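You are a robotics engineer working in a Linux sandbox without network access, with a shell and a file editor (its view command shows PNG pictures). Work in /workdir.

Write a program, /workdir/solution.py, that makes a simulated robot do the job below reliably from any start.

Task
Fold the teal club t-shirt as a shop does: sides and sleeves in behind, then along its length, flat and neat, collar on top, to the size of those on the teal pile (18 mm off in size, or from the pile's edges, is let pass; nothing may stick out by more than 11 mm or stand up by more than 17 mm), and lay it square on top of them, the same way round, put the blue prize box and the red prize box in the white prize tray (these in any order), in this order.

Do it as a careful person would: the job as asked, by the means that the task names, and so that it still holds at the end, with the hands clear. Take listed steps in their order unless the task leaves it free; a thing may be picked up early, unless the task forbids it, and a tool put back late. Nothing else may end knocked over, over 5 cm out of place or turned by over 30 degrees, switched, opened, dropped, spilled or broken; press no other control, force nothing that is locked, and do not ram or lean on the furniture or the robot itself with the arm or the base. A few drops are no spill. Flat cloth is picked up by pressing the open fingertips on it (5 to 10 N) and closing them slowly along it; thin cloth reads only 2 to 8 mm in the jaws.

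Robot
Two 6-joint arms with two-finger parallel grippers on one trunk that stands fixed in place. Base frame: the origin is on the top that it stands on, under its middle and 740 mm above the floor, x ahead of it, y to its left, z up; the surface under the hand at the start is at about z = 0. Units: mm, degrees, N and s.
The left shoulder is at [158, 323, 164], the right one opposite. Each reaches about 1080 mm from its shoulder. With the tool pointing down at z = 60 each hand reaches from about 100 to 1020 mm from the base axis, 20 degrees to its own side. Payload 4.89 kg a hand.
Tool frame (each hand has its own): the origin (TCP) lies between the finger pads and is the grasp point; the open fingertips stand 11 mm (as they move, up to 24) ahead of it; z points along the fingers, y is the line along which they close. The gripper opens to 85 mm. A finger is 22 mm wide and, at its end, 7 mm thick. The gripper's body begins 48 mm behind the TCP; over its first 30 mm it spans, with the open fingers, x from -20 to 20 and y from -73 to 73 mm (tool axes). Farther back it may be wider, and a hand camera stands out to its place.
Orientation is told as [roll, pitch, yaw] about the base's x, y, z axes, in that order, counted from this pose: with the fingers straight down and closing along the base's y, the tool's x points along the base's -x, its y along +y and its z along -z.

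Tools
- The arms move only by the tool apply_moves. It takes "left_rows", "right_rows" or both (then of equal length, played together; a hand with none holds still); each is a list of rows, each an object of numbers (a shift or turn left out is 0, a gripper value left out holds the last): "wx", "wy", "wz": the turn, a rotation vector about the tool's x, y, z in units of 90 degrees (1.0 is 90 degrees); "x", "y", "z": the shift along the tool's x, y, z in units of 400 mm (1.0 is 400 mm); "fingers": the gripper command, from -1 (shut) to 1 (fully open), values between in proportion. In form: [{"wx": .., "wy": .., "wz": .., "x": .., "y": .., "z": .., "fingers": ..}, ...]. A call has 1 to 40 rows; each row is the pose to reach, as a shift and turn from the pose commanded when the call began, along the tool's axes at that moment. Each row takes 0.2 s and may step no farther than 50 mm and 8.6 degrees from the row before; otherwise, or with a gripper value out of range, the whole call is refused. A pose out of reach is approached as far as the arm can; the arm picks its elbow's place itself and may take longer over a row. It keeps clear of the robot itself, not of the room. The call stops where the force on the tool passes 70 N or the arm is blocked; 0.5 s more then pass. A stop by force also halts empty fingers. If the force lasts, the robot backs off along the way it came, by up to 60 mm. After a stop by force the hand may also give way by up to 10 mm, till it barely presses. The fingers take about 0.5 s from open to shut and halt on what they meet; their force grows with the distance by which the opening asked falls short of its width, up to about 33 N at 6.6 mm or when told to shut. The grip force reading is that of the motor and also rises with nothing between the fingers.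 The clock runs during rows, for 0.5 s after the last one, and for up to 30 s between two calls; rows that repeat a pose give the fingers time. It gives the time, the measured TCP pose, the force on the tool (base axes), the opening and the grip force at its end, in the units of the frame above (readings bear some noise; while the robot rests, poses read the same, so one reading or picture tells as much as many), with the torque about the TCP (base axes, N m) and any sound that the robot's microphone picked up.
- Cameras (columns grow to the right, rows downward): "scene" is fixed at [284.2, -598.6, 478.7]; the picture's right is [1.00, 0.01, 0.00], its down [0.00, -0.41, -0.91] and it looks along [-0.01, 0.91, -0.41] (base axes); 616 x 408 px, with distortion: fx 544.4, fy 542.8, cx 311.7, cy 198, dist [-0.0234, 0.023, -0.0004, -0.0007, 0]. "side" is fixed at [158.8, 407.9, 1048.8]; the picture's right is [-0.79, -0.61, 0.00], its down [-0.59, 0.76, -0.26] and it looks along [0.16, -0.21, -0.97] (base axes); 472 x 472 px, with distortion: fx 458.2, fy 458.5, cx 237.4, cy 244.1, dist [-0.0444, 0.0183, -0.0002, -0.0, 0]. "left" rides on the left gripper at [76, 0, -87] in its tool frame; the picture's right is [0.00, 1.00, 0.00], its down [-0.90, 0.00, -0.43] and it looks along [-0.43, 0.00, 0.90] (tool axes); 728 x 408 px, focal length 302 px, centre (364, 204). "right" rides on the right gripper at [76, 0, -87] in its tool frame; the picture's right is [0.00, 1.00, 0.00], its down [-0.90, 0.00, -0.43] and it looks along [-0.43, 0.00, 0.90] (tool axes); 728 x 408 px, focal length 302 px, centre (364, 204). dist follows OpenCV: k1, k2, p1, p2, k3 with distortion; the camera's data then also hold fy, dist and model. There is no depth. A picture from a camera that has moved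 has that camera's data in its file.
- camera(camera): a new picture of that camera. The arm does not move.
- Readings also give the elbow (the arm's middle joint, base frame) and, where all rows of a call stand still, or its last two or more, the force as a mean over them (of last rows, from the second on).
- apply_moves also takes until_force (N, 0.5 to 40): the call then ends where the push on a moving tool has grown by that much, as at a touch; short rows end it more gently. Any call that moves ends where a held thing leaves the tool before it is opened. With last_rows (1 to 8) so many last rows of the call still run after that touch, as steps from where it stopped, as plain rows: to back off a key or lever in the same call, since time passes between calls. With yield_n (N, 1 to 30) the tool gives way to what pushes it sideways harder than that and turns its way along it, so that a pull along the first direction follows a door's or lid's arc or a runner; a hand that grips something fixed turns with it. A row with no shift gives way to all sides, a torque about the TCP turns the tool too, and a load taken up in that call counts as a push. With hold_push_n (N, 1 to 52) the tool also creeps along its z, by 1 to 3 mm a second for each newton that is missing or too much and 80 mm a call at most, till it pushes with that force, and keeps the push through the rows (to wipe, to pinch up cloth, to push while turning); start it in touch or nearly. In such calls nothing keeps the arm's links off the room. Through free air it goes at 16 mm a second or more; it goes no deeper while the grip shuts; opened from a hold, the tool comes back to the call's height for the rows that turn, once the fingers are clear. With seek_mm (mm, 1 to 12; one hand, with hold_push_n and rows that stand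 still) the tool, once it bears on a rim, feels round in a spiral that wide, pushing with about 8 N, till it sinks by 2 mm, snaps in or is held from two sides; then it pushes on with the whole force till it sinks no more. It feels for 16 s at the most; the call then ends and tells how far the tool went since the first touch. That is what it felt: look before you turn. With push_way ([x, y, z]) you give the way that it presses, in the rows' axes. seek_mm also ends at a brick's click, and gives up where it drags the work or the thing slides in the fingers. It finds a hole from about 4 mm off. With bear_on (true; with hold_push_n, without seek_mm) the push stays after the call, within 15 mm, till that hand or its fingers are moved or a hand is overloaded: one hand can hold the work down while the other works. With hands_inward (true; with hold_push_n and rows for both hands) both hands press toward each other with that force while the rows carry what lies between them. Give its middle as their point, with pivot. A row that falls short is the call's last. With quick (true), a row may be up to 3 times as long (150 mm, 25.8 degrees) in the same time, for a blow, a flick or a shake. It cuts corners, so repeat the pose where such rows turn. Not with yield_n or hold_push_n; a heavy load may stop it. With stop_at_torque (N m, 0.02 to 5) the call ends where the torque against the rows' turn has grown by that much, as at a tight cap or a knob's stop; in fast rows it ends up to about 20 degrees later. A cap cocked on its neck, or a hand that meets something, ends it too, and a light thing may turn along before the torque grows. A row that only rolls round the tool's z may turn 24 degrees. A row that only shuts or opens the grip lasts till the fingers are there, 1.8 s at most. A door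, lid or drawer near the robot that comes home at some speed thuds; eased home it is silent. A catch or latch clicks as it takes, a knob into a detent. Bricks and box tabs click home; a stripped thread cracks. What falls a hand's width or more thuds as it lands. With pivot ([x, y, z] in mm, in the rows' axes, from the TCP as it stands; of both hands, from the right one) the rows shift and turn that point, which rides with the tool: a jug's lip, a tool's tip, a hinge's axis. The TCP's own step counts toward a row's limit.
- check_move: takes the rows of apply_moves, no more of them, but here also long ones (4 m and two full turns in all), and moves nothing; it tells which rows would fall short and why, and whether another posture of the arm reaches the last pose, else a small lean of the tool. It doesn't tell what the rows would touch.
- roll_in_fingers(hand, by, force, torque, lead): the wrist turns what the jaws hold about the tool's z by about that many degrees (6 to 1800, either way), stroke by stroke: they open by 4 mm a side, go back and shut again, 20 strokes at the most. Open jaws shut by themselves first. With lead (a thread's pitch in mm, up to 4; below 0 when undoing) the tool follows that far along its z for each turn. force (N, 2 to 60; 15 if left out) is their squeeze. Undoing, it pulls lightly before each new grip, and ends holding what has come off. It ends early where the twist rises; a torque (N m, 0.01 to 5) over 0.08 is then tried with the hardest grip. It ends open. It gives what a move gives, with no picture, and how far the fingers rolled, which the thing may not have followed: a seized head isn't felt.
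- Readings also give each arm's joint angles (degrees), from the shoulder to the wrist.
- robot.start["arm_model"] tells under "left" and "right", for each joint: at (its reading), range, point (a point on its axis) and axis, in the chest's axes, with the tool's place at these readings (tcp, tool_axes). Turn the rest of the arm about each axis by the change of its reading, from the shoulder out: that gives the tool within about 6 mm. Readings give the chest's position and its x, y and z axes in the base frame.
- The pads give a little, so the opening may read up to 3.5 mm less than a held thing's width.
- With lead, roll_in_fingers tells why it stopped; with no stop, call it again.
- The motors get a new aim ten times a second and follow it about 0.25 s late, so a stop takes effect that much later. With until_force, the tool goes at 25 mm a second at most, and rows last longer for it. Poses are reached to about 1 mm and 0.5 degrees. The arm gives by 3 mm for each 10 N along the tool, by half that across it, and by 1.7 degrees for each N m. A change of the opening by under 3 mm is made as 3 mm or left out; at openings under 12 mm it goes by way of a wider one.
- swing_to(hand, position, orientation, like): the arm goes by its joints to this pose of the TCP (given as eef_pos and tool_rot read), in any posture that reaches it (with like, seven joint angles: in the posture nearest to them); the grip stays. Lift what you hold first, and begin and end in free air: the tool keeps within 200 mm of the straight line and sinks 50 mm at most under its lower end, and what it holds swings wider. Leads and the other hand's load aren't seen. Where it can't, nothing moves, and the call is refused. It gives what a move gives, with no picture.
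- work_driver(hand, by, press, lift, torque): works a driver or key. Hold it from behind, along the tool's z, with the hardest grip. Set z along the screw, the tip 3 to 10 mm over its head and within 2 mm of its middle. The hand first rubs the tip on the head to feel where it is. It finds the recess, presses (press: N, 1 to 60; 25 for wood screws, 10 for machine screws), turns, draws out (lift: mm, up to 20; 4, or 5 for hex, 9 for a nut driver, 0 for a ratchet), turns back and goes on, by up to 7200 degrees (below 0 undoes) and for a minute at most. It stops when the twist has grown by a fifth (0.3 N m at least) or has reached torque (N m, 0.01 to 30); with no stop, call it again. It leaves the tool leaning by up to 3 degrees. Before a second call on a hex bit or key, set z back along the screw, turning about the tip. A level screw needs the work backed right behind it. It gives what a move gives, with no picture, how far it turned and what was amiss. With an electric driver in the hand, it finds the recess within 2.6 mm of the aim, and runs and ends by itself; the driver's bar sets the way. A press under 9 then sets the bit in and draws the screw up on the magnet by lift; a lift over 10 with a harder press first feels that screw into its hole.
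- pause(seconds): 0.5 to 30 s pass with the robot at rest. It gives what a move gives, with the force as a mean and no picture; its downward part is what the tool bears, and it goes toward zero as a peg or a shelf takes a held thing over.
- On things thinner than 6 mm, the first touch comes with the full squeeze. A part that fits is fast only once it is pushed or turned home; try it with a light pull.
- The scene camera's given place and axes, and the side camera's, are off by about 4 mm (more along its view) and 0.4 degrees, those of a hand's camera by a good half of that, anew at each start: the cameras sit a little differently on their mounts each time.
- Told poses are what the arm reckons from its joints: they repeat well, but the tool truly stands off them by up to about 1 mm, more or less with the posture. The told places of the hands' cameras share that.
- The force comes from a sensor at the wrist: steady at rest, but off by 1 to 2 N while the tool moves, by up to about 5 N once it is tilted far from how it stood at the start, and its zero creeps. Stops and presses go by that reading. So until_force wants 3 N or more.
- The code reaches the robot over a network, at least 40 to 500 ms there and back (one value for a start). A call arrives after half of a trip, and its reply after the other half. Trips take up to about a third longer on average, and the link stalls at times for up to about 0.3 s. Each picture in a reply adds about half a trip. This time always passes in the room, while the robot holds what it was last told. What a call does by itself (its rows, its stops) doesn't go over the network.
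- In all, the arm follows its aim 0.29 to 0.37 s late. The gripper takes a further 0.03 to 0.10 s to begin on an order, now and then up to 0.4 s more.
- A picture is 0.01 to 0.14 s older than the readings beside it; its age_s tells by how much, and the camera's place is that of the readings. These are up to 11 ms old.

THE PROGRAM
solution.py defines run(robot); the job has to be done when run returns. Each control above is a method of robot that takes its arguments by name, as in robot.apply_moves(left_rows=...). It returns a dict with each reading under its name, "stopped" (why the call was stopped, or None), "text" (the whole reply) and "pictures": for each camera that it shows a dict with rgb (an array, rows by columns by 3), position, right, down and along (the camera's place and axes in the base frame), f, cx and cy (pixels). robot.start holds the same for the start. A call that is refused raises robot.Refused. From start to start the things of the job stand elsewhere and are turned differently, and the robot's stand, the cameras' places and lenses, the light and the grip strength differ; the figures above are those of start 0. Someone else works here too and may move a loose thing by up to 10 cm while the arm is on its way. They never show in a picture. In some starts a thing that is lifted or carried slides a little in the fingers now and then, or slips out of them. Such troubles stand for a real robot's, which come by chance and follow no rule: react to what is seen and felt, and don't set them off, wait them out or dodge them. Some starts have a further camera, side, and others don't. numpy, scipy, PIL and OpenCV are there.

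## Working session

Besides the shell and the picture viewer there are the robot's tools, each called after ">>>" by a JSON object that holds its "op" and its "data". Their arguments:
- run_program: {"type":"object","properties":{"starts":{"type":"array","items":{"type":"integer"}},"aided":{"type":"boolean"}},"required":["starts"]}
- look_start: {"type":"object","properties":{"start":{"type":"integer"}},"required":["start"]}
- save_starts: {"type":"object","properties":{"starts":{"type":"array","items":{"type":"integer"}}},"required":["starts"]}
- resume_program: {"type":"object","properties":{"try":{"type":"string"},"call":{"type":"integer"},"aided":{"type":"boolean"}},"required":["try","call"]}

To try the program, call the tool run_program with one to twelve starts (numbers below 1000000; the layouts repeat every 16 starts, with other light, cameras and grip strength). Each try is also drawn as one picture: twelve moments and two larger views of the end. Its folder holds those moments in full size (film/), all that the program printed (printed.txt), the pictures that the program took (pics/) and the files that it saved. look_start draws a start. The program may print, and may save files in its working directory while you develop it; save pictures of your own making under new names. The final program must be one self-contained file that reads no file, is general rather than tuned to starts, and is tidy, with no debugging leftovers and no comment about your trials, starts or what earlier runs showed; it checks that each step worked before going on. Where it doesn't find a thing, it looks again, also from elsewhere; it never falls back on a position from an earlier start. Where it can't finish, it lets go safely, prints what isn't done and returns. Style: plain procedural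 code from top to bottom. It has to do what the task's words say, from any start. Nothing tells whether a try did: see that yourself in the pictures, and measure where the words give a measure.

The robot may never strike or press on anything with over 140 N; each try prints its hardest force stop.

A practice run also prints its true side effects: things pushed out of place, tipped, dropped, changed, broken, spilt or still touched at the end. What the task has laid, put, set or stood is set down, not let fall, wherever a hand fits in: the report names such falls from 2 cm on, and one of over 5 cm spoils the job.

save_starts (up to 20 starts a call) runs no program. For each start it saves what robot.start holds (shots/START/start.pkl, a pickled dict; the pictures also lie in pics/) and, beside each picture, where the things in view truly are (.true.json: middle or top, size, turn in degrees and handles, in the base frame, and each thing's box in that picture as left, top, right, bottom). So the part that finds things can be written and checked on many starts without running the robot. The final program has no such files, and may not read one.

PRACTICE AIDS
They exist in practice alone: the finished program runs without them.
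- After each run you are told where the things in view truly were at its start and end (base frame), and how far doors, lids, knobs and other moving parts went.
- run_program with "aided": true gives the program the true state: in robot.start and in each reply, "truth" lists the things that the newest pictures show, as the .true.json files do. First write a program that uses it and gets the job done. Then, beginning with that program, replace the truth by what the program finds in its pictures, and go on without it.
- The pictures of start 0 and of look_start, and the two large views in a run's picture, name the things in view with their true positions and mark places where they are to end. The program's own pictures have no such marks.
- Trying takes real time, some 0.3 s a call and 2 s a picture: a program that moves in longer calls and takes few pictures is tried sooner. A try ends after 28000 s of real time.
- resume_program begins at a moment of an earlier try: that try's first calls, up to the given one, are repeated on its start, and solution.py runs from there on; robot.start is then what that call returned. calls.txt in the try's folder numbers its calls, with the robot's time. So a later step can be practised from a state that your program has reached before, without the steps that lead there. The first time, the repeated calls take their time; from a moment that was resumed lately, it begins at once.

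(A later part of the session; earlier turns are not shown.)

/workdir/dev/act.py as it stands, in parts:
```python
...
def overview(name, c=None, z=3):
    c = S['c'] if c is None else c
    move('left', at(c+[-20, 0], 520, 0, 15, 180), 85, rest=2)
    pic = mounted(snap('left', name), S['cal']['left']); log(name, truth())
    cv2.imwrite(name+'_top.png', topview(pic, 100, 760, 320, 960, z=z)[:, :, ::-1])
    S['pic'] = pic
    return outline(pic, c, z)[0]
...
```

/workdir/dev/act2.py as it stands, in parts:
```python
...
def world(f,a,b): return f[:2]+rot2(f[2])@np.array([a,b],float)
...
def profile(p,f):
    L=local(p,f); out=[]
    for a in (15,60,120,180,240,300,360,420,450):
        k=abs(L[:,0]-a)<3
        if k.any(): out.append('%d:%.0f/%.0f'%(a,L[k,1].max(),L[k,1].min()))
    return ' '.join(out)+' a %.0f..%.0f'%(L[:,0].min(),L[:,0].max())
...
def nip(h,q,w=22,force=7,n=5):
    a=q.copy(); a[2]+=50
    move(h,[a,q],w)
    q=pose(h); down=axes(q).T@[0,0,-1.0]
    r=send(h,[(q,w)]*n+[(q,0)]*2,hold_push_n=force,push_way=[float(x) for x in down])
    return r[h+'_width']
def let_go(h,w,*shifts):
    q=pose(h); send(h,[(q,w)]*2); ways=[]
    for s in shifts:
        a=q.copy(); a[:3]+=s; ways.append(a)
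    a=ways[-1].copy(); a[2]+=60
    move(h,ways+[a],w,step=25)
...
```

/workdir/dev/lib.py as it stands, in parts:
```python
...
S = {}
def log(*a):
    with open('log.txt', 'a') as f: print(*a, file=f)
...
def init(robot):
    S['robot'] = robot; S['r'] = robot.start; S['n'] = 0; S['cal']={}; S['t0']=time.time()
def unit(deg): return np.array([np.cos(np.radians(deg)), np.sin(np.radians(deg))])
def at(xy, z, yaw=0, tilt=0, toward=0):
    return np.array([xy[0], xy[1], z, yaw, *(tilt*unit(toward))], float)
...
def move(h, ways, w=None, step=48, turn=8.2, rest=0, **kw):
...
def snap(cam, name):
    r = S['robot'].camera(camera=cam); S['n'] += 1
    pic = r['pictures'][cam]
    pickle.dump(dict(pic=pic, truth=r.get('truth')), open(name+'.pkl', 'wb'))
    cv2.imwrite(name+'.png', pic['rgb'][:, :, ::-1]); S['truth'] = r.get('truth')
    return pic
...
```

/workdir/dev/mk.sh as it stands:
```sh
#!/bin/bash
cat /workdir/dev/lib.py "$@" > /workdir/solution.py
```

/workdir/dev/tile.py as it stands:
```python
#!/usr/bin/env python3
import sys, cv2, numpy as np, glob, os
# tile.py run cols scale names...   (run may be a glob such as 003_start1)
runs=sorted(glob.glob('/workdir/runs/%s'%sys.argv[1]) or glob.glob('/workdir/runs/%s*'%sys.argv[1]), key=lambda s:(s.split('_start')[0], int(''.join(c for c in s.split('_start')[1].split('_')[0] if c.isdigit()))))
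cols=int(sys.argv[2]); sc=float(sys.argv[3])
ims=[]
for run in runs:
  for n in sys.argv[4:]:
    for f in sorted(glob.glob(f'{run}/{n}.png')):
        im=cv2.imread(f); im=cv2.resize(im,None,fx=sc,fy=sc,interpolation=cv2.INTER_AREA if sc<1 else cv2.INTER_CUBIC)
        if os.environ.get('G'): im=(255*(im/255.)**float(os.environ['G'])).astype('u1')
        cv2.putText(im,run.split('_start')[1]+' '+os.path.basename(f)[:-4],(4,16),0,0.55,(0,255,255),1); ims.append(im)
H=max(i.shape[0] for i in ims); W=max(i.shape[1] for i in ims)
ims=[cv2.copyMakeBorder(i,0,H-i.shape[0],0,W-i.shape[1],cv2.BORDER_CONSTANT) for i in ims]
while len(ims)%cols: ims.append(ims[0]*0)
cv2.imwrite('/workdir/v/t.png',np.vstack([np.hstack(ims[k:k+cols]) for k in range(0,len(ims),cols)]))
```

View /workdir/v/t.png

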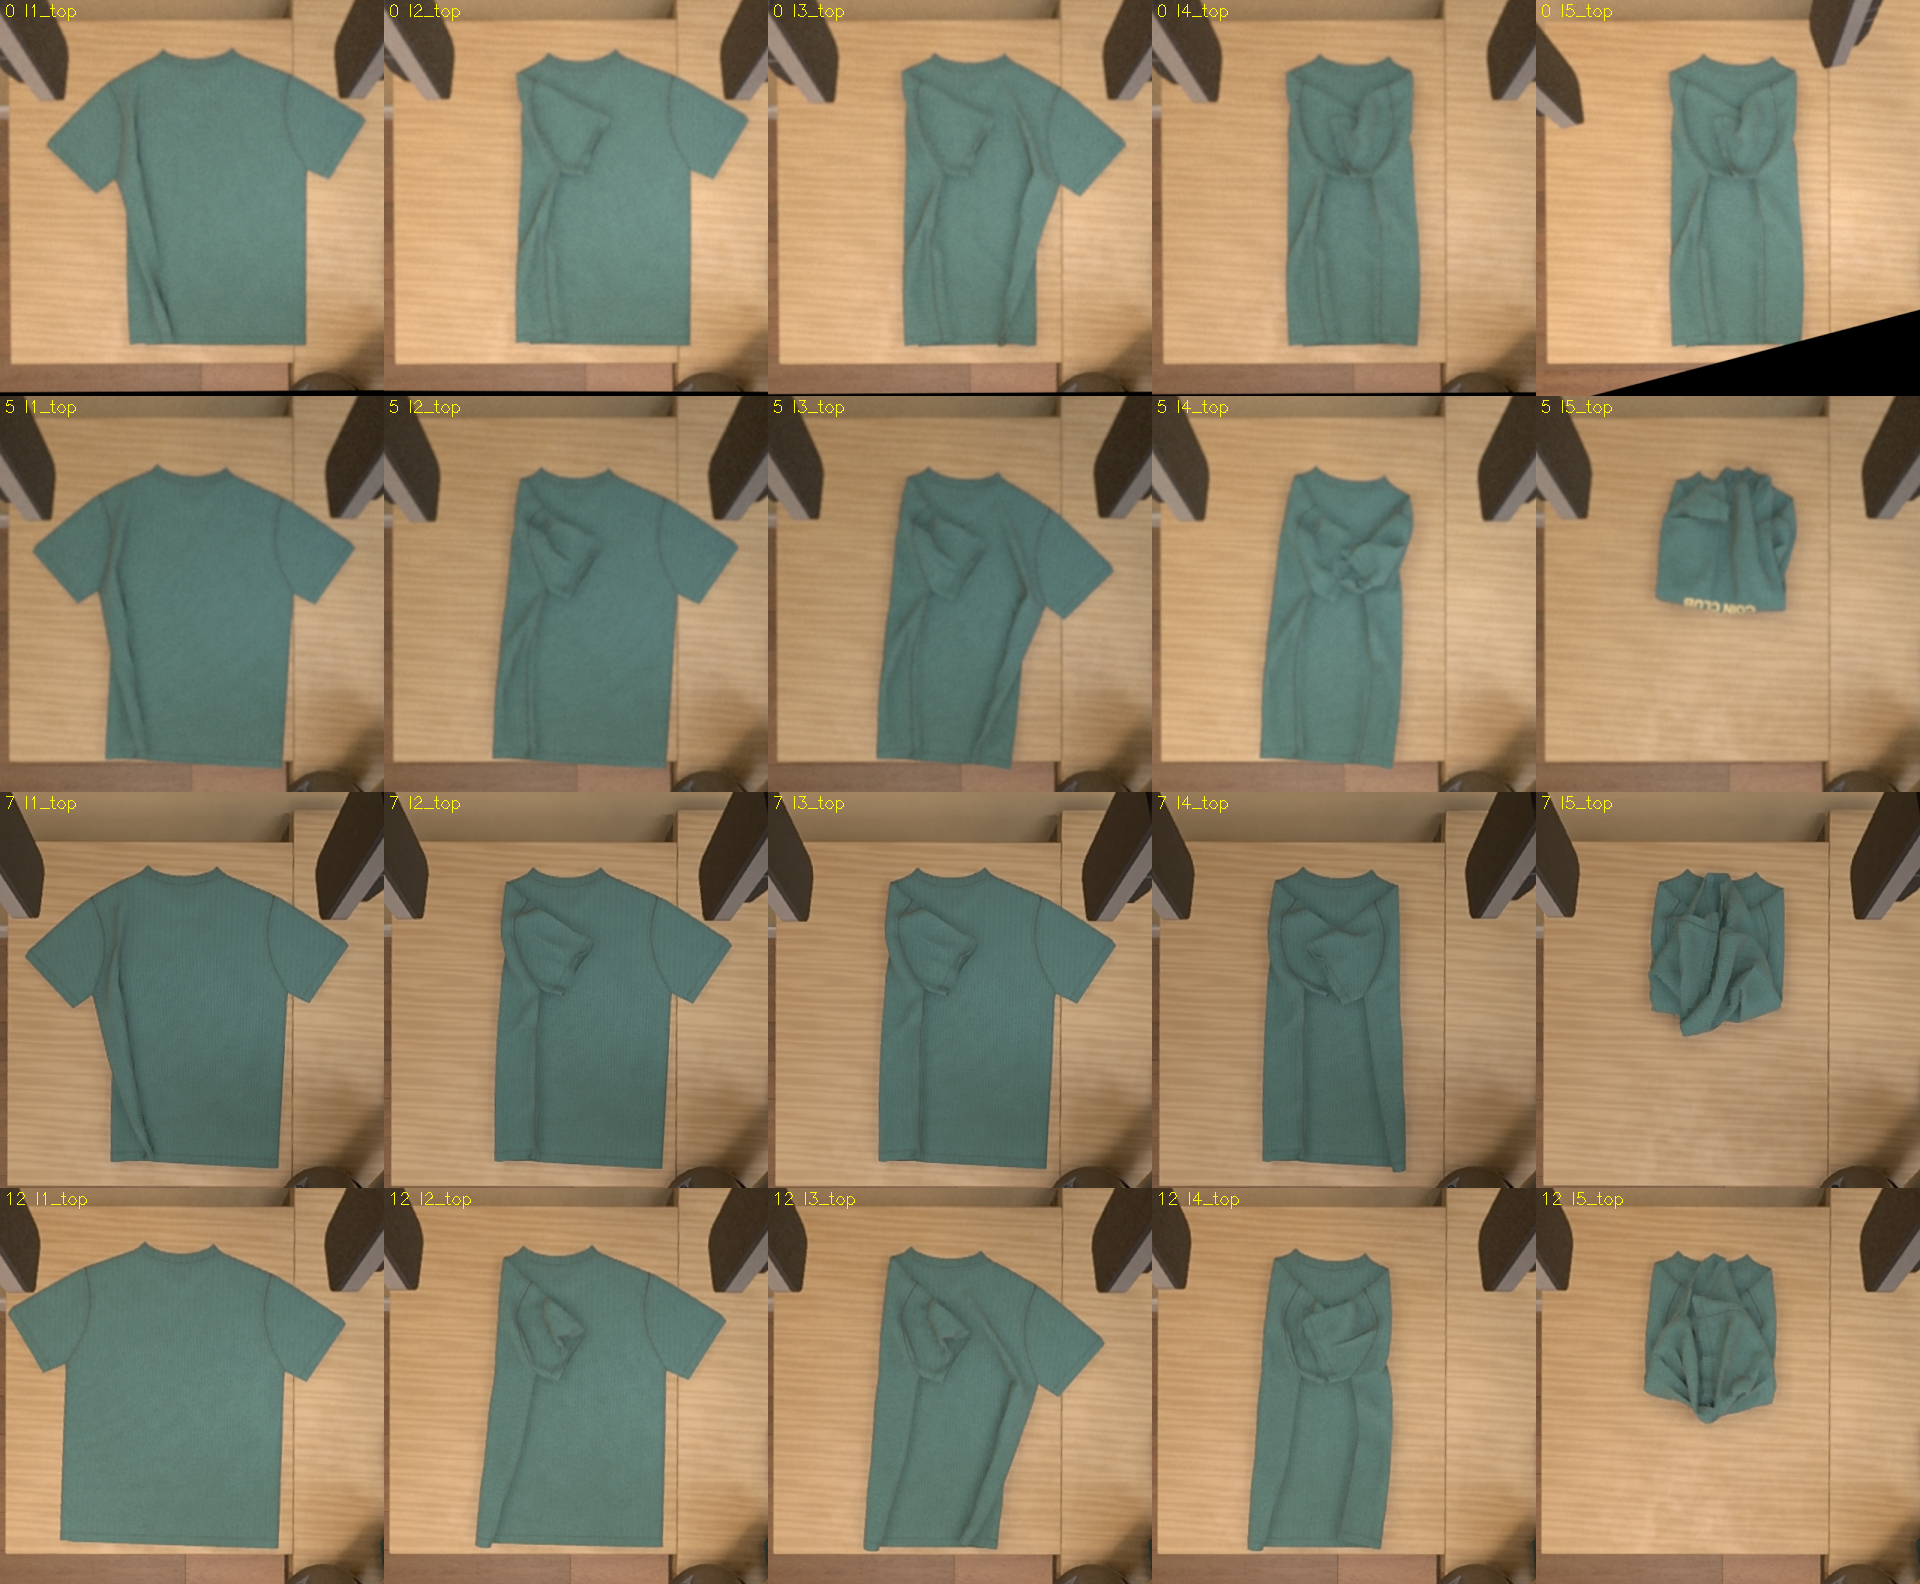

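```bash
cd /workdir/dev; G=0.7 ./tile.py '011_start[5]' 3 1.0 's4' 's5' 's6' 's7' 's8' 'r8' 's9' 's10' 'end'; for s in 7 12; do cut -c1-200 ../runs/011_start$s/log.txt | grep -E '^(hem|cuff|half|pick|frame)|reach'; done
```

```text
[2] t=3.9 real=5 r q=[158.7, 185.3, 328.5, 0.1, -23.9, -0.1] F=[0.9, -0.3, -1.4] w=85.2 g=0.1 right hand out of reach, approached as far as the arm can: row 6 (row 6: the arm would meet the other arm;
frame [146.03677051 667.08712284  -2.38428523]
hem 1 [150.42723059 846.71295848] 14 0 3.6
frame [142.6 677.6  -3.5] 15:98/-179 60:100/-179 120:103/-179 180:117/-178 240:134/-178 300:233/-229 360:234/-264 420:175/-211 450:135/-161 a -3..493
cuff [492.17389808 923.25566899] 42.862533608223 5.3
frame [141.3 677.1  -3.3] 15:99/-179 60:101/-179 120:104/-179 180:106/-179 240:106/-178 300:104/-228 360:106/-264 420:108/-212 450:107/-161 a -1..493
hem -1 [133.143757   498.50507375] 35 32 0.0
frame [141.2 677.   -3.3] 15:99/-179 60:101/-179 120:104/-179 180:106/-179 240:105/-178 300:104/-229 360:106/-264 420:108/-211 450:107/-160 a -1..494
cuff [513.9959613  375.19057061] -33.89607538053548 4.1
frame [141.3 677.6  -3.1] 15:99/-137 60:100/-135 120:103/-129 180:105/-124 240:106/-119 300:105/-113 360:107/-109 420:107/-105 450:104/-102 a -7..490
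half 0 2.4
pick 7.2
[78] t=168.1 real=1063 r q=[153.5, 182.5, 330.1, 0.4, -24.4, -0.1] F=[0.8, 0.2, -1.0] w=85.2 g=0.1 right hand out of reach, approached as far as the arm can: row 12 (row 12: the arm would meet the oth
[2] t=3.9 real=5 r q=[158.5, 184.4, 329.9, 0.1, -24.0, -0.1] F=[-0.3, 0.0, -0.2] w=85.2 g=0.1 right hand out of reach, approached as far as the arm can: row 6 (row 6: the arm would meet the other arm;
frame [170.         668.13094025  -0.91585459]
hem 1 [171.         849.12700449] 14 0 0.0
frame [166.7 680.   -2.3] 15:179/-182 60:180/-182 120:180/-181 180:181/-181 240:180/-180 300:235/-232 360:274/-269 420:198/-213 450:168/-171 a -1..498
cuff [547.         942.94297823] 31.05658433666018 2.4
frame [164.9 678.8  -1.2] 15:126/-181 60:124/-181 120:118/-181 180:113/-181 240:107/-181 300:102/-232 360:99/-269 420:96/-217 450:94/-169 a -5..496
hem -1 [162.41387963 498.74662907] 14 32 2.8
frame [ 1.611e+02  6.725e+02 -2.000e-01] 15:126/-93 60:123/-99 120:119/-109 180:113/-130 240:109/-151 300:103/-238 360:100/-255 420:93/-184 450:90/-137 a -6..497
cuff [503.29275107 398.12729538] -41.239214110525836 3.6
frame [ 1.599e+02  6.737e+02 -2.000e-01] 15:124/-95 60:122/-101 120:119/-107 180:113/-111 240:109/-112 300:103/-104 360:100/-110 420:93/-108 450:89/-106 a -3..495
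half 0 1.6
pick 4.8
[76] t=160.6 real=986 r q=[153.9, 182.5, 329.3, 0.1, -24.4, -0.2] F=[-0.5, -0.1, 0.2] w=85.2 g=0.0 right hand out of reach, approached as far as the arm can: row 12 (row 12: the arm would meet the oth
```

View /workdir/v/t.png

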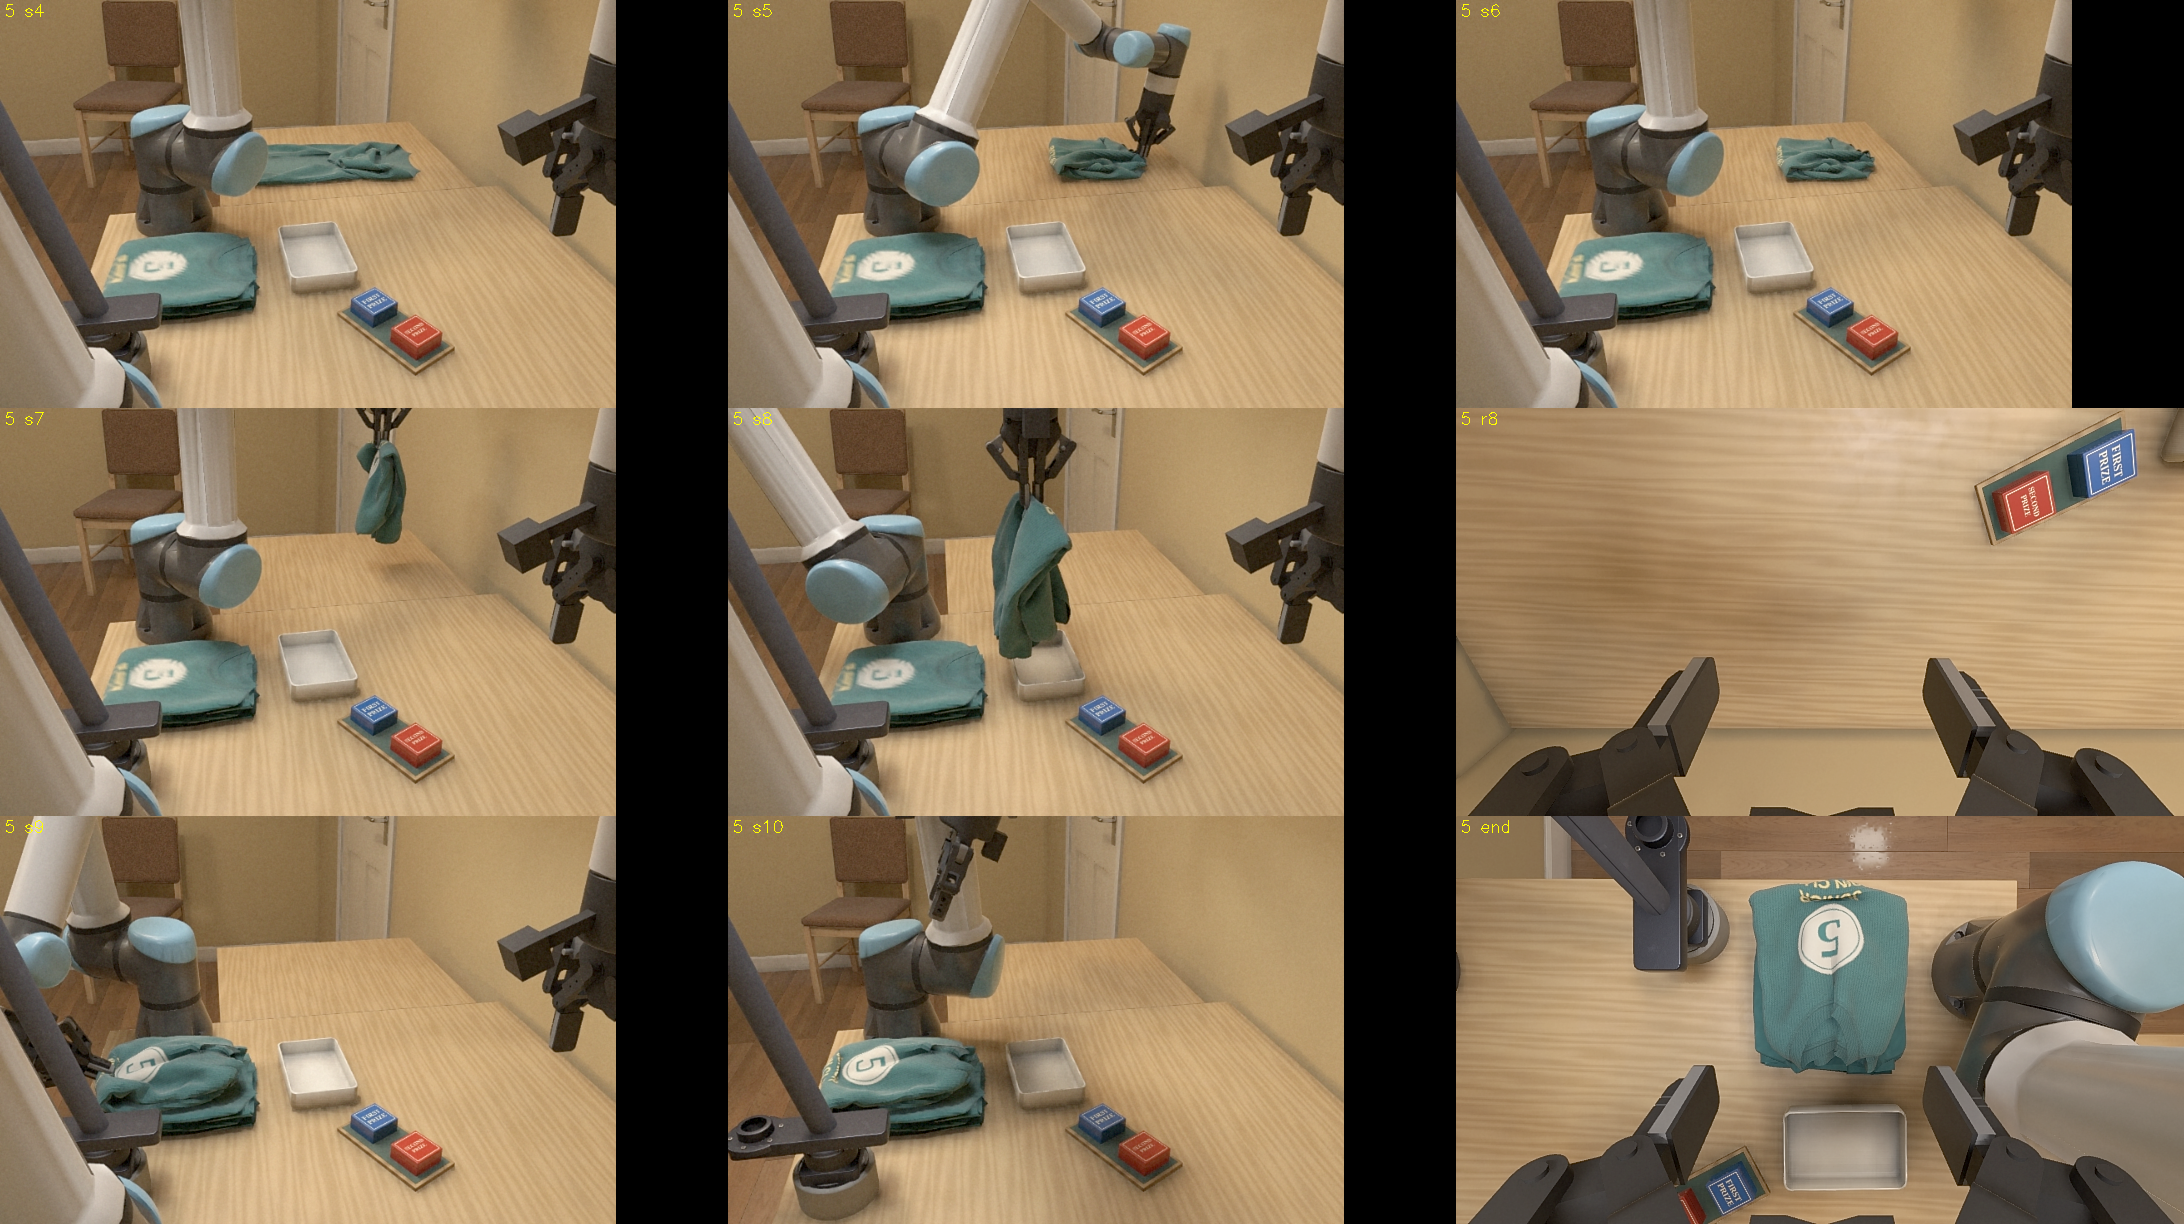

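```bash
cd /workdir/dev; python3 - <<'EOF'
import cv2,numpy as np
rows=[]
for n in ('l2','l4','l5'):
    ims=[]
    for s in (0,5,7,12):
        im=cv2.imread(f'/workdir/runs/011_start{s}/{n}_top.png')[50:630,140:480]
        im=cv2.resize(im,None,fx=1.3,fy=1.3,interpolation=cv2.INTER_CUBIC)
        g=im[...,1].astype('f4'); m=np.median(g[250:400,150:250]); ims.append(np.clip((g-m)*3.2+140,0,255).astype('u1')[:(750 if n=='l4' else 520)])
    rows.append(np.hstack(ims))
cv2.imwrite('/workdir/v/t.png',np.vstack(rows))
EOF
cat ../runs/011_start0/calls.txt | sed -n 40,50p | cut -c1-150; python3 -c "import mujoco" 
```

```text
40 82.6 s apply_moves
41 86.9 s apply_moves
42 88.2 s apply_moves
43 89.7 s apply_moves
44 92.6 s apply_moves
45 92.6 s camera
46 92.8 s camera
47 96.0 s apply_moves
48 96.1 s check_move
49 98.0 s apply_moves
50 98.9 s apply_moves
```

View /workdir/v/t.png

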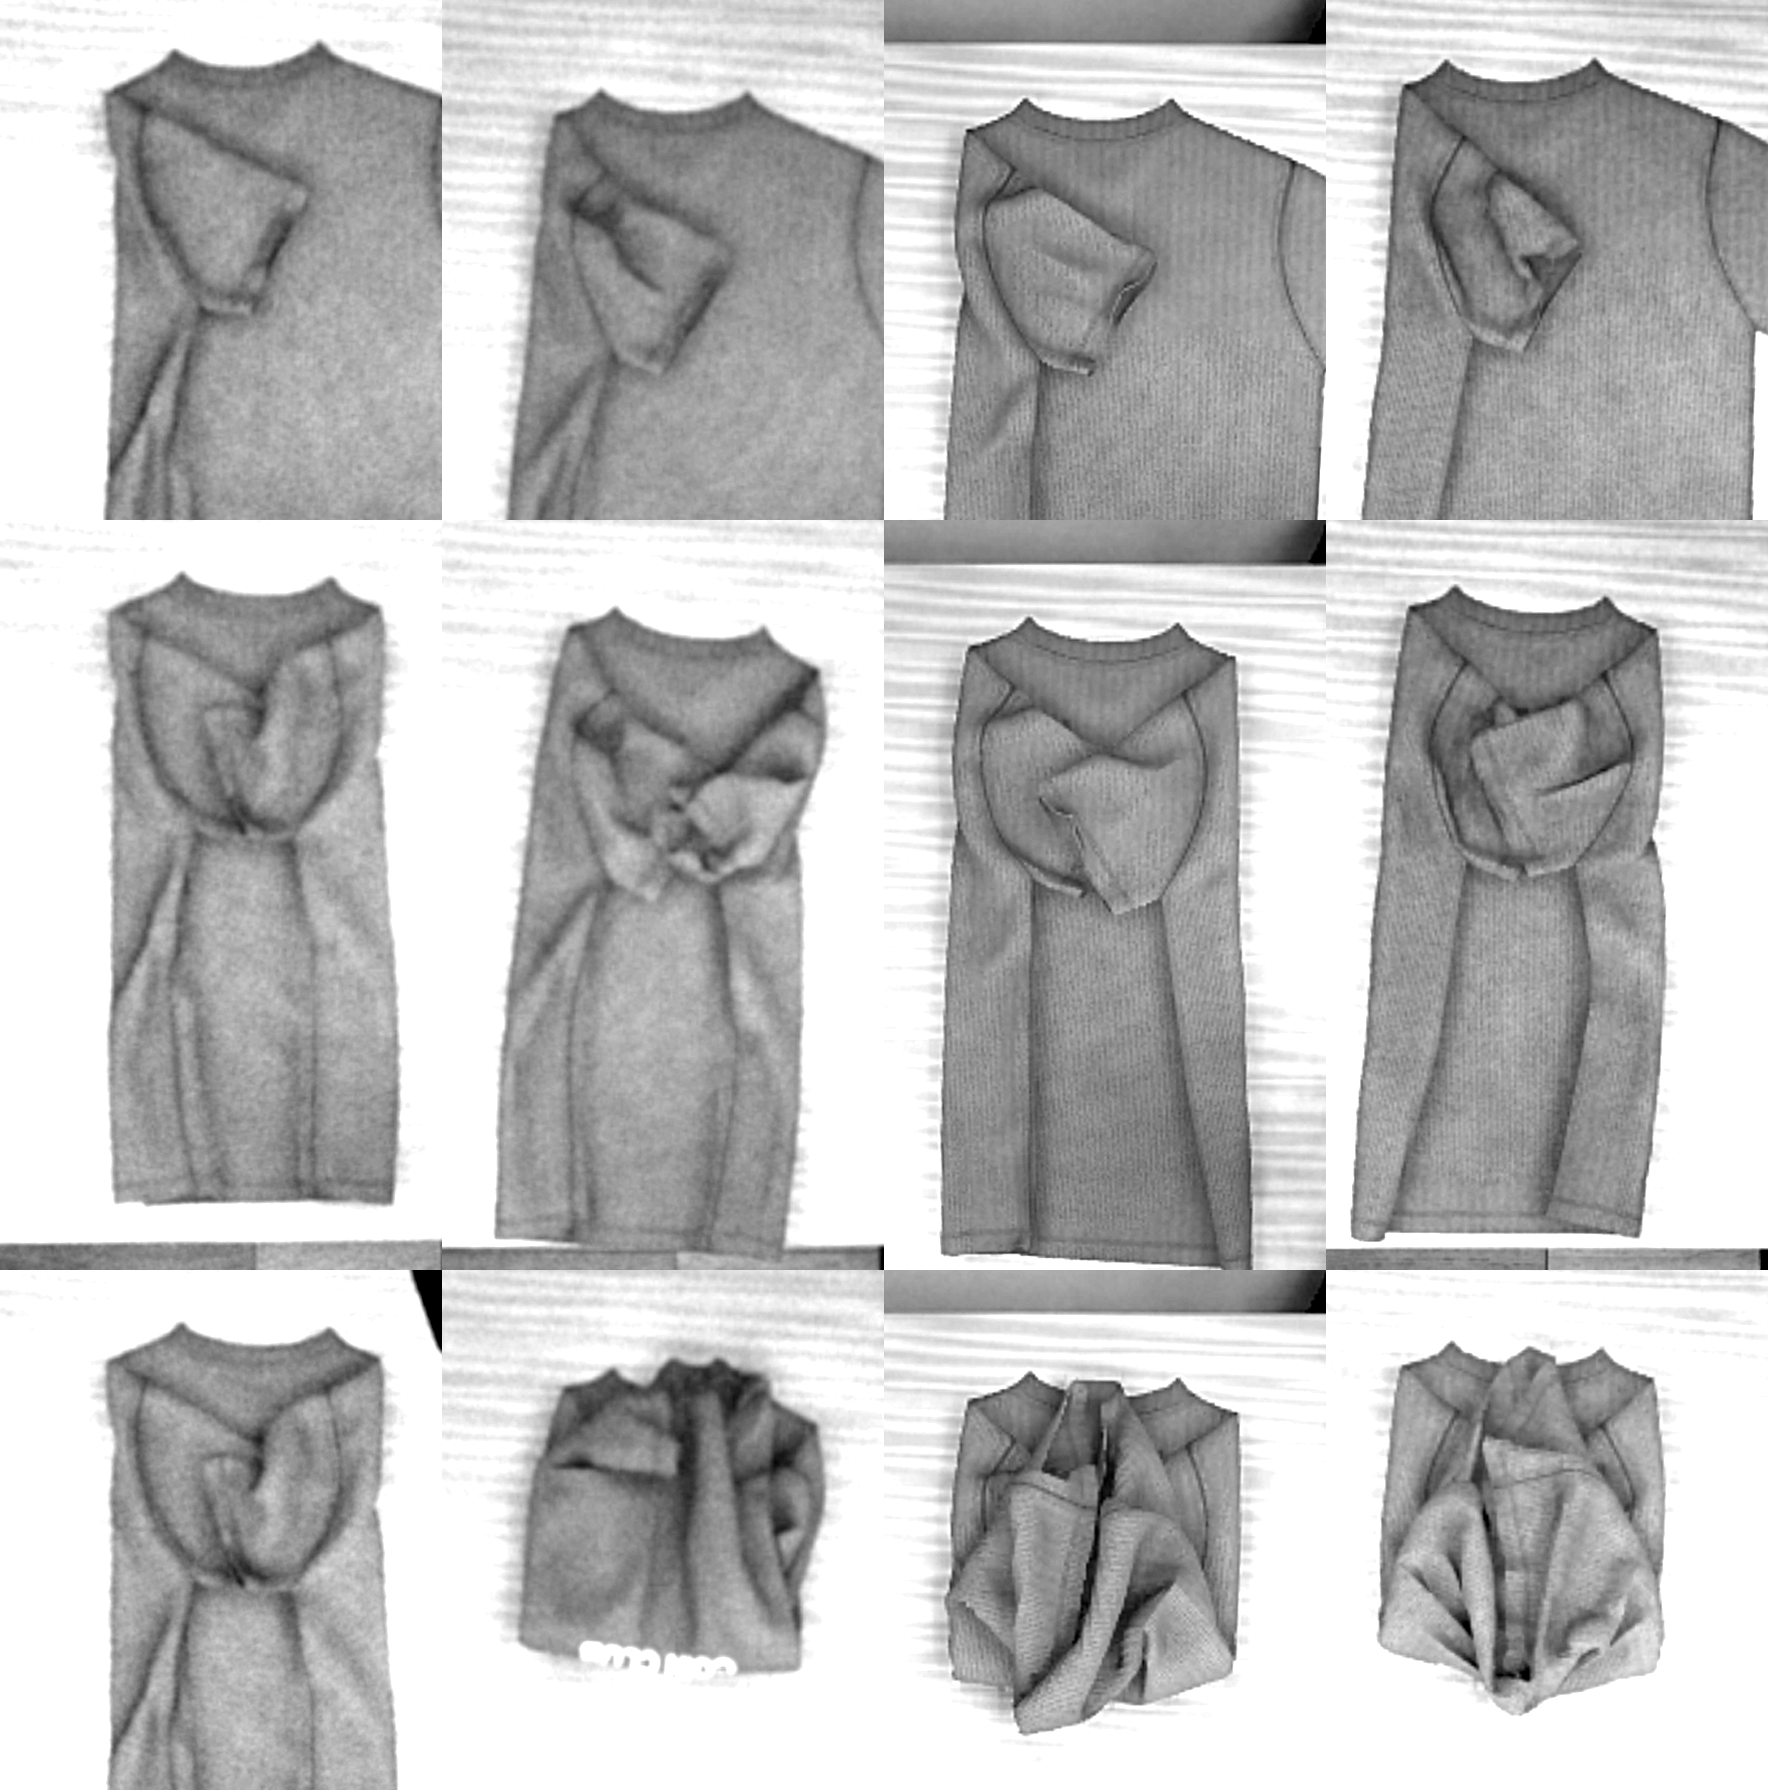

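```bash
cd /workdir/dev; cat >> act2.py <<'EOF'
def runno(): return int(re.search(r'(\d+)_start', os.getcwd()).group(1))
def watch(): move('right',[at((470,50),250,-90,30,90),at((450,300),170,-90,80,90)],85)
def filmed(ways,every,**kw):
    for i in range(0,len(ways),every):
        move('left',ways[i:i+every],**kw); snap('right','w%03d'%S['n'])
EOF
cat > h1.py <<'EOF'
def run(robot):
    init(robot); k=runno()-12; log('variant',k,os.getcwd())
    S['cal']['left']=np.array([1.751,-0.583,-0.0136,-0.0469,0.255,0.0245,0.0277]); S['c']=np.array([449,625.]); f=np.array([183.5,622.4,1.4]); Y=f[2]
    watch()
    move('left',at((330,640),200,Y+90),22)
    P=lambda a,b,z,t=0,tow=0,yaw=90:at(world(f,a,b),z+24,Y+yaw,t,Y+tow)
    if k==0:
        log('half',nip('left',P(9,2,8,8,-90)))
        ways=[P(a,0,a,8,-90) for a in (60,120,180)]+[P(245-240*np.cos(t),0,240*np.sin(t)+15) for t in np.radians([90,105,120,135,150,160,170,180])]
        filmed(ways,1,step=45)
    if k==1:
        log('half',nip('left',P(9,2,8,8,-90)))
        ways=[P(30,0,30,8,-90),P(70,0,40,15,180),P(120,0,45,30,180),P(170,0,45,40,180),P(230,0,50,40,180),P(300,0,55,40,180),P(400,0,55,20,180),P(480,0,30,0,180)]
        filmed(ways,1,step=45)
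    if k==2:
        log('half',nip('left',P(9,95,14,0,0)))
        ways=[P(a,95,a*0.9) for a in (60,120,180)]+[P(245-240*np.cos(t),95,220*np.sin(t)+15) for t in np.radians([90,105,120,135,150,160,170,180])]
        filmed(ways,1,step=45)
    let_go('left',24,np.r_[unit(Y)*12,12]); move('left',P(300,0,300))
    log(profile(overview('l5'),f))
EOF
./mk.sh vis.py act.py act2.py h1.py
```

```text
(no output)
```

>>> {"op": "resume_program", "data": {"try": "011_start0", "call": 46, "aided": true}}

```text
start 0: the program ran to its end; ended at 131 s after 31 calls; force stops 0; side effects: none; picture: runs/012_start0/film.png
truly, at the start (base frame, mm): teal club t-shirt middle [449.0, 625.0, 2.0], its own corners (two of the hem, then the upper outer ends) [[189.0, 443.0, 2.0], [189.0, 807.0, 3.0], [576.0, 900.0, 3.0], [576.0, 350.0, 3.0]], the middle of its top edge [673.0, 625.0, 2.0], 100% lying open; blue prize box middle [432.0, 4.0, 20.0], turned -105.0 degrees; prize tray top [310.0, 220.0, 4.0], turned -90.0 degrees; red prize box middle [351.0, 26.0, 20.0], turned -105.0 degrees; prize board middle [391.0, 15.0, 4.0], turned -105.0 degrees; white prize tray middle [310.0, 220.0, 18.0], turned -90.0 degrees; folded club t-shirt middle [84.0, 201.0, 31.0], turned -93.0 degrees; folded club t-shirt middle [93.0, 201.0, 10.0], turned -96.0 degrees
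truly, at the end (base frame, mm): teal club t-shirt middle [511.0, 638.0, 15.0], its own corners (two of the hem, then the upper outer ends) [[499.0, 624.0, 36.0], [515.0, 620.0, 45.0], [562.0, 590.0, 5.0], [564.0, 653.0, 10.0]], the middle of its top edge [652.0, 625.0, 2.0], 33% lying open; blue prize box middle [432.0, 4.0, 20.0], turned -105.0 degrees; prize tray top [310.0, 220.0, 4.0], turned -90.0 degrees; red prize box middle [351.0, 26.0, 20.0], turned -105.0 degrees; white prize tray middle [310.0, 220.0, 18.0], turned -90.0 degrees; prize board middle [391.0, 15.0, 4.0], turned -105.0 degrees; folded club t-shirt middle [84.0, 201.0, 31.0], turned -93.0 degrees; folded club t-shirt middle [93.0, 201.0, 10.0], turned -96.0 degrees
```

>>> {"op": "resume_program", "data": {"try": "011_start0", "call": 46, "aided": true}}

```text
start 0: the program ran to its end; ended at 130 s after 25 calls; force stops 0; side effects: none; picture: runs/013_start0/film.png
truly, at the start (base frame, mm): teal club t-shirt middle [449.0, 625.0, 2.0], its own corners (two of the hem, then the upper outer ends) [[189.0, 443.0, 2.0], [189.0, 807.0, 3.0], [576.0, 900.0, 3.0], [576.0, 350.0, 3.0]], the middle of its top edge [673.0, 625.0, 2.0], 100% lying open; blue prize box middle [432.0, 4.0, 20.0], turned -105.0 degrees; prize tray top [310.0, 220.0, 4.0], turned -90.0 degrees; red prize box middle [351.0, 26.0, 20.0], turned -105.0 degrees; prize board middle [391.0, 15.0, 4.0], turned -105.0 degrees; white prize tray middle [310.0, 220.0, 18.0], turned -90.0 degrees; folded club t-shirt middle [84.0, 201.0, 31.0], turned -93.0 degrees; folded club t-shirt middle [93.0, 201.0, 10.0], turned -96.0 degrees
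truly, at the end (base frame, mm): teal club t-shirt middle [561.0, 637.0, 13.0], its own corners (two of the hem, then the upper outer ends) [[665.0, 606.0, 4.0], [656.0, 667.0, 28.0], [591.0, 594.0, 6.0], [602.0, 652.0, 9.0]], the middle of its top edge [682.0, 627.0, 2.0], 28% lying open; blue prize box middle [432.0, 4.0, 20.0], turned -105.0 degrees; prize tray top [310.0, 220.0, 4.0], turned -90.0 degrees; red prize box middle [351.0, 26.0, 20.0], turned -105.0 degrees; white prize tray middle [310.0, 220.0, 18.0], turned -90.0 degrees; prize board middle [391.0, 15.0, 4.0], turned -105.0 degrees; folded club t-shirt middle [84.0, 201.0, 31.0], turned -93.0 degrees; folded club t-shirt middle [93.0, 201.0, 10.0], turned -96.0 degrees
```

>>> {"op": "resume_program", "data": {"try": "011_start0", "call": 46, "aided": true}}

```text
start 0: the program ran to its end; ended at 129 s after 31 calls; force stops 0; side effects: none; picture: runs/014_start0/film.png
truly, at the start (base frame, mm): teal club t-shirt middle [449.0, 625.0, 2.0], its own corners (two of the hem, then the upper outer ends) [[189.0, 443.0, 2.0], [189.0, 807.0, 3.0], [576.0, 900.0, 3.0], [576.0, 350.0, 3.0]], the middle of its top edge [673.0, 625.0, 2.0], 100% lying open; blue prize box middle [432.0, 4.0, 20.0], turned -105.0 degrees; prize tray top [310.0, 220.0, 4.0], turned -90.0 degrees; red prize box middle [351.0, 26.0, 20.0], turned -105.0 degrees; prize board middle [391.0, 15.0, 4.0], turned -105.0 degrees; white prize tray middle [310.0, 220.0, 18.0], turned -90.0 degrees; folded club t-shirt middle [84.0, 201.0, 31.0], turned -93.0 degrees; folded club t-shirt middle [93.0, 201.0, 10.0], turned -96.0 degrees
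truly, at the end (base frame, mm): teal club t-shirt middle [528.0, 648.0, 15.0], its own corners (two of the hem, then the upper outer ends) [[430.0, 745.0, 29.0], [688.0, 689.0, 2.0], [563.0, 591.0, 6.0], [566.0, 653.0, 10.0]], the middle of its top edge [653.0, 625.0, 2.0], 29% lying open; blue prize box middle [432.0, 4.0, 20.0], turned -105.0 degrees; prize tray top [310.0, 220.0, 4.0], turned -90.0 degrees; red prize box middle [351.0, 26.0, 20.0], turned -105.0 degrees; white prize tray middle [310.0, 220.0, 18.0], turned -90.0 degrees; prize board middle [391.0, 15.0, 4.0], turned -105.0 degrees; folded club t-shirt middle [84.0, 201.0, 31.0], turned -93.0 degrees; folded club t-shirt middle [93.0, 201.0, 10.0], turned -96.0 degrees
```

```bash
cd /workdir/dev; cat > film.py <<'EOF'
#!/usr/bin/env python3
import sys,cv2,numpy as np,glob
# film.py runs... : watch frames + last top view, one block per run
blocks=[]; cols=6
for r in sys.argv[1:]:
    d=glob.glob('/workdir/runs/%s*'%r)[0]; ims=[]
    for f in sorted(glob.glob(d+'/w[0-9]*.png')):
        im=cv2.imread(f)[0:290,160:570]; ims.append(cv2.resize(im,(340,240),interpolation=cv2.INTER_AREA))
    for f in sorted(glob.glob(d+'/l*_top.png')):
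        im=cv2.imread(f); im=cv2.rotate(im,cv2.ROTATE_90_CLOCKWISE)[170:470,235:660]; ims.append(cv2.resize(im,(340,240),interpolation=cv2.INTER_AREA))
    ims=[(255*(i/255.)**0.7).astype('u1') for i in ims]
    cv2.putText(ims[0],r,(4,16),0,0.55,(0,0,255),2)
    while len(ims)%cols: ims.append(ims[0]*0)
    blocks+=[np.hstack(ims[k:k+cols]) for k in range(0,len(ims),cols)]
cv2.imwrite('/workdir/v/t.png',np.vstack(blocks))
EOF
chmod +x film.py; ./film.py 012 013 014; grep -hE 'half|top_z|STOP|reach' ../runs/01[234]*/log.txt | sed 's/corners.*top_z/top_z/' | cut -c1-220; for r in 012 013 014; do tail -3 ../runs/${r}_start0/log.txt | head -1 | cut -c1-40; done
```

```text
half 3.6
l5 {'name': 'teal club t-shirt', 'centre': [511.0, 638.0, 15.0], 'top_z': 52.0, 'own_corners': [[499.0, 624.0, 36.0], [515.0, 620.0, 45.0], [562.0, 590.0, 5.0], [564.0, 653.0, 10.0]], 'lies_open': 0.33, 'neck': [652.0, 6
half 4.0
l5 {'name': 'teal club t-shirt', 'centre': [561.0, 637.0, 13.0], 'top_z': 51.0, 'own_corners': [[665.0, 606.0, 4.0], [656.0, 667.0, 28.0], [591.0, 594.0, 6.0], [602.0, 652.0, 9.0]], 'lies_open': 0.28, 'neck': [682.0, 627
half 2.4
l5 {'name': 'teal club t-shirt', 'centre': [528.0, 648.0, 15.0], 'top_z': 62.0, 'own_corners': [[430.0, 745.0, 29.0], [688.0, 689.0, 2.0], [563.0, 591.0, 6.0], [566.0, 653.0, 10.0]], 'lies_open': 0.29, 'neck': [653.0, 62
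[30] t=131.2 real=212 l q=[430.6, 625.3,
[24] t=129.6 real=187 l q=[430.5, 625.9,
[30] t=128.4 real=189 l q=[430.4, 625.0,
```

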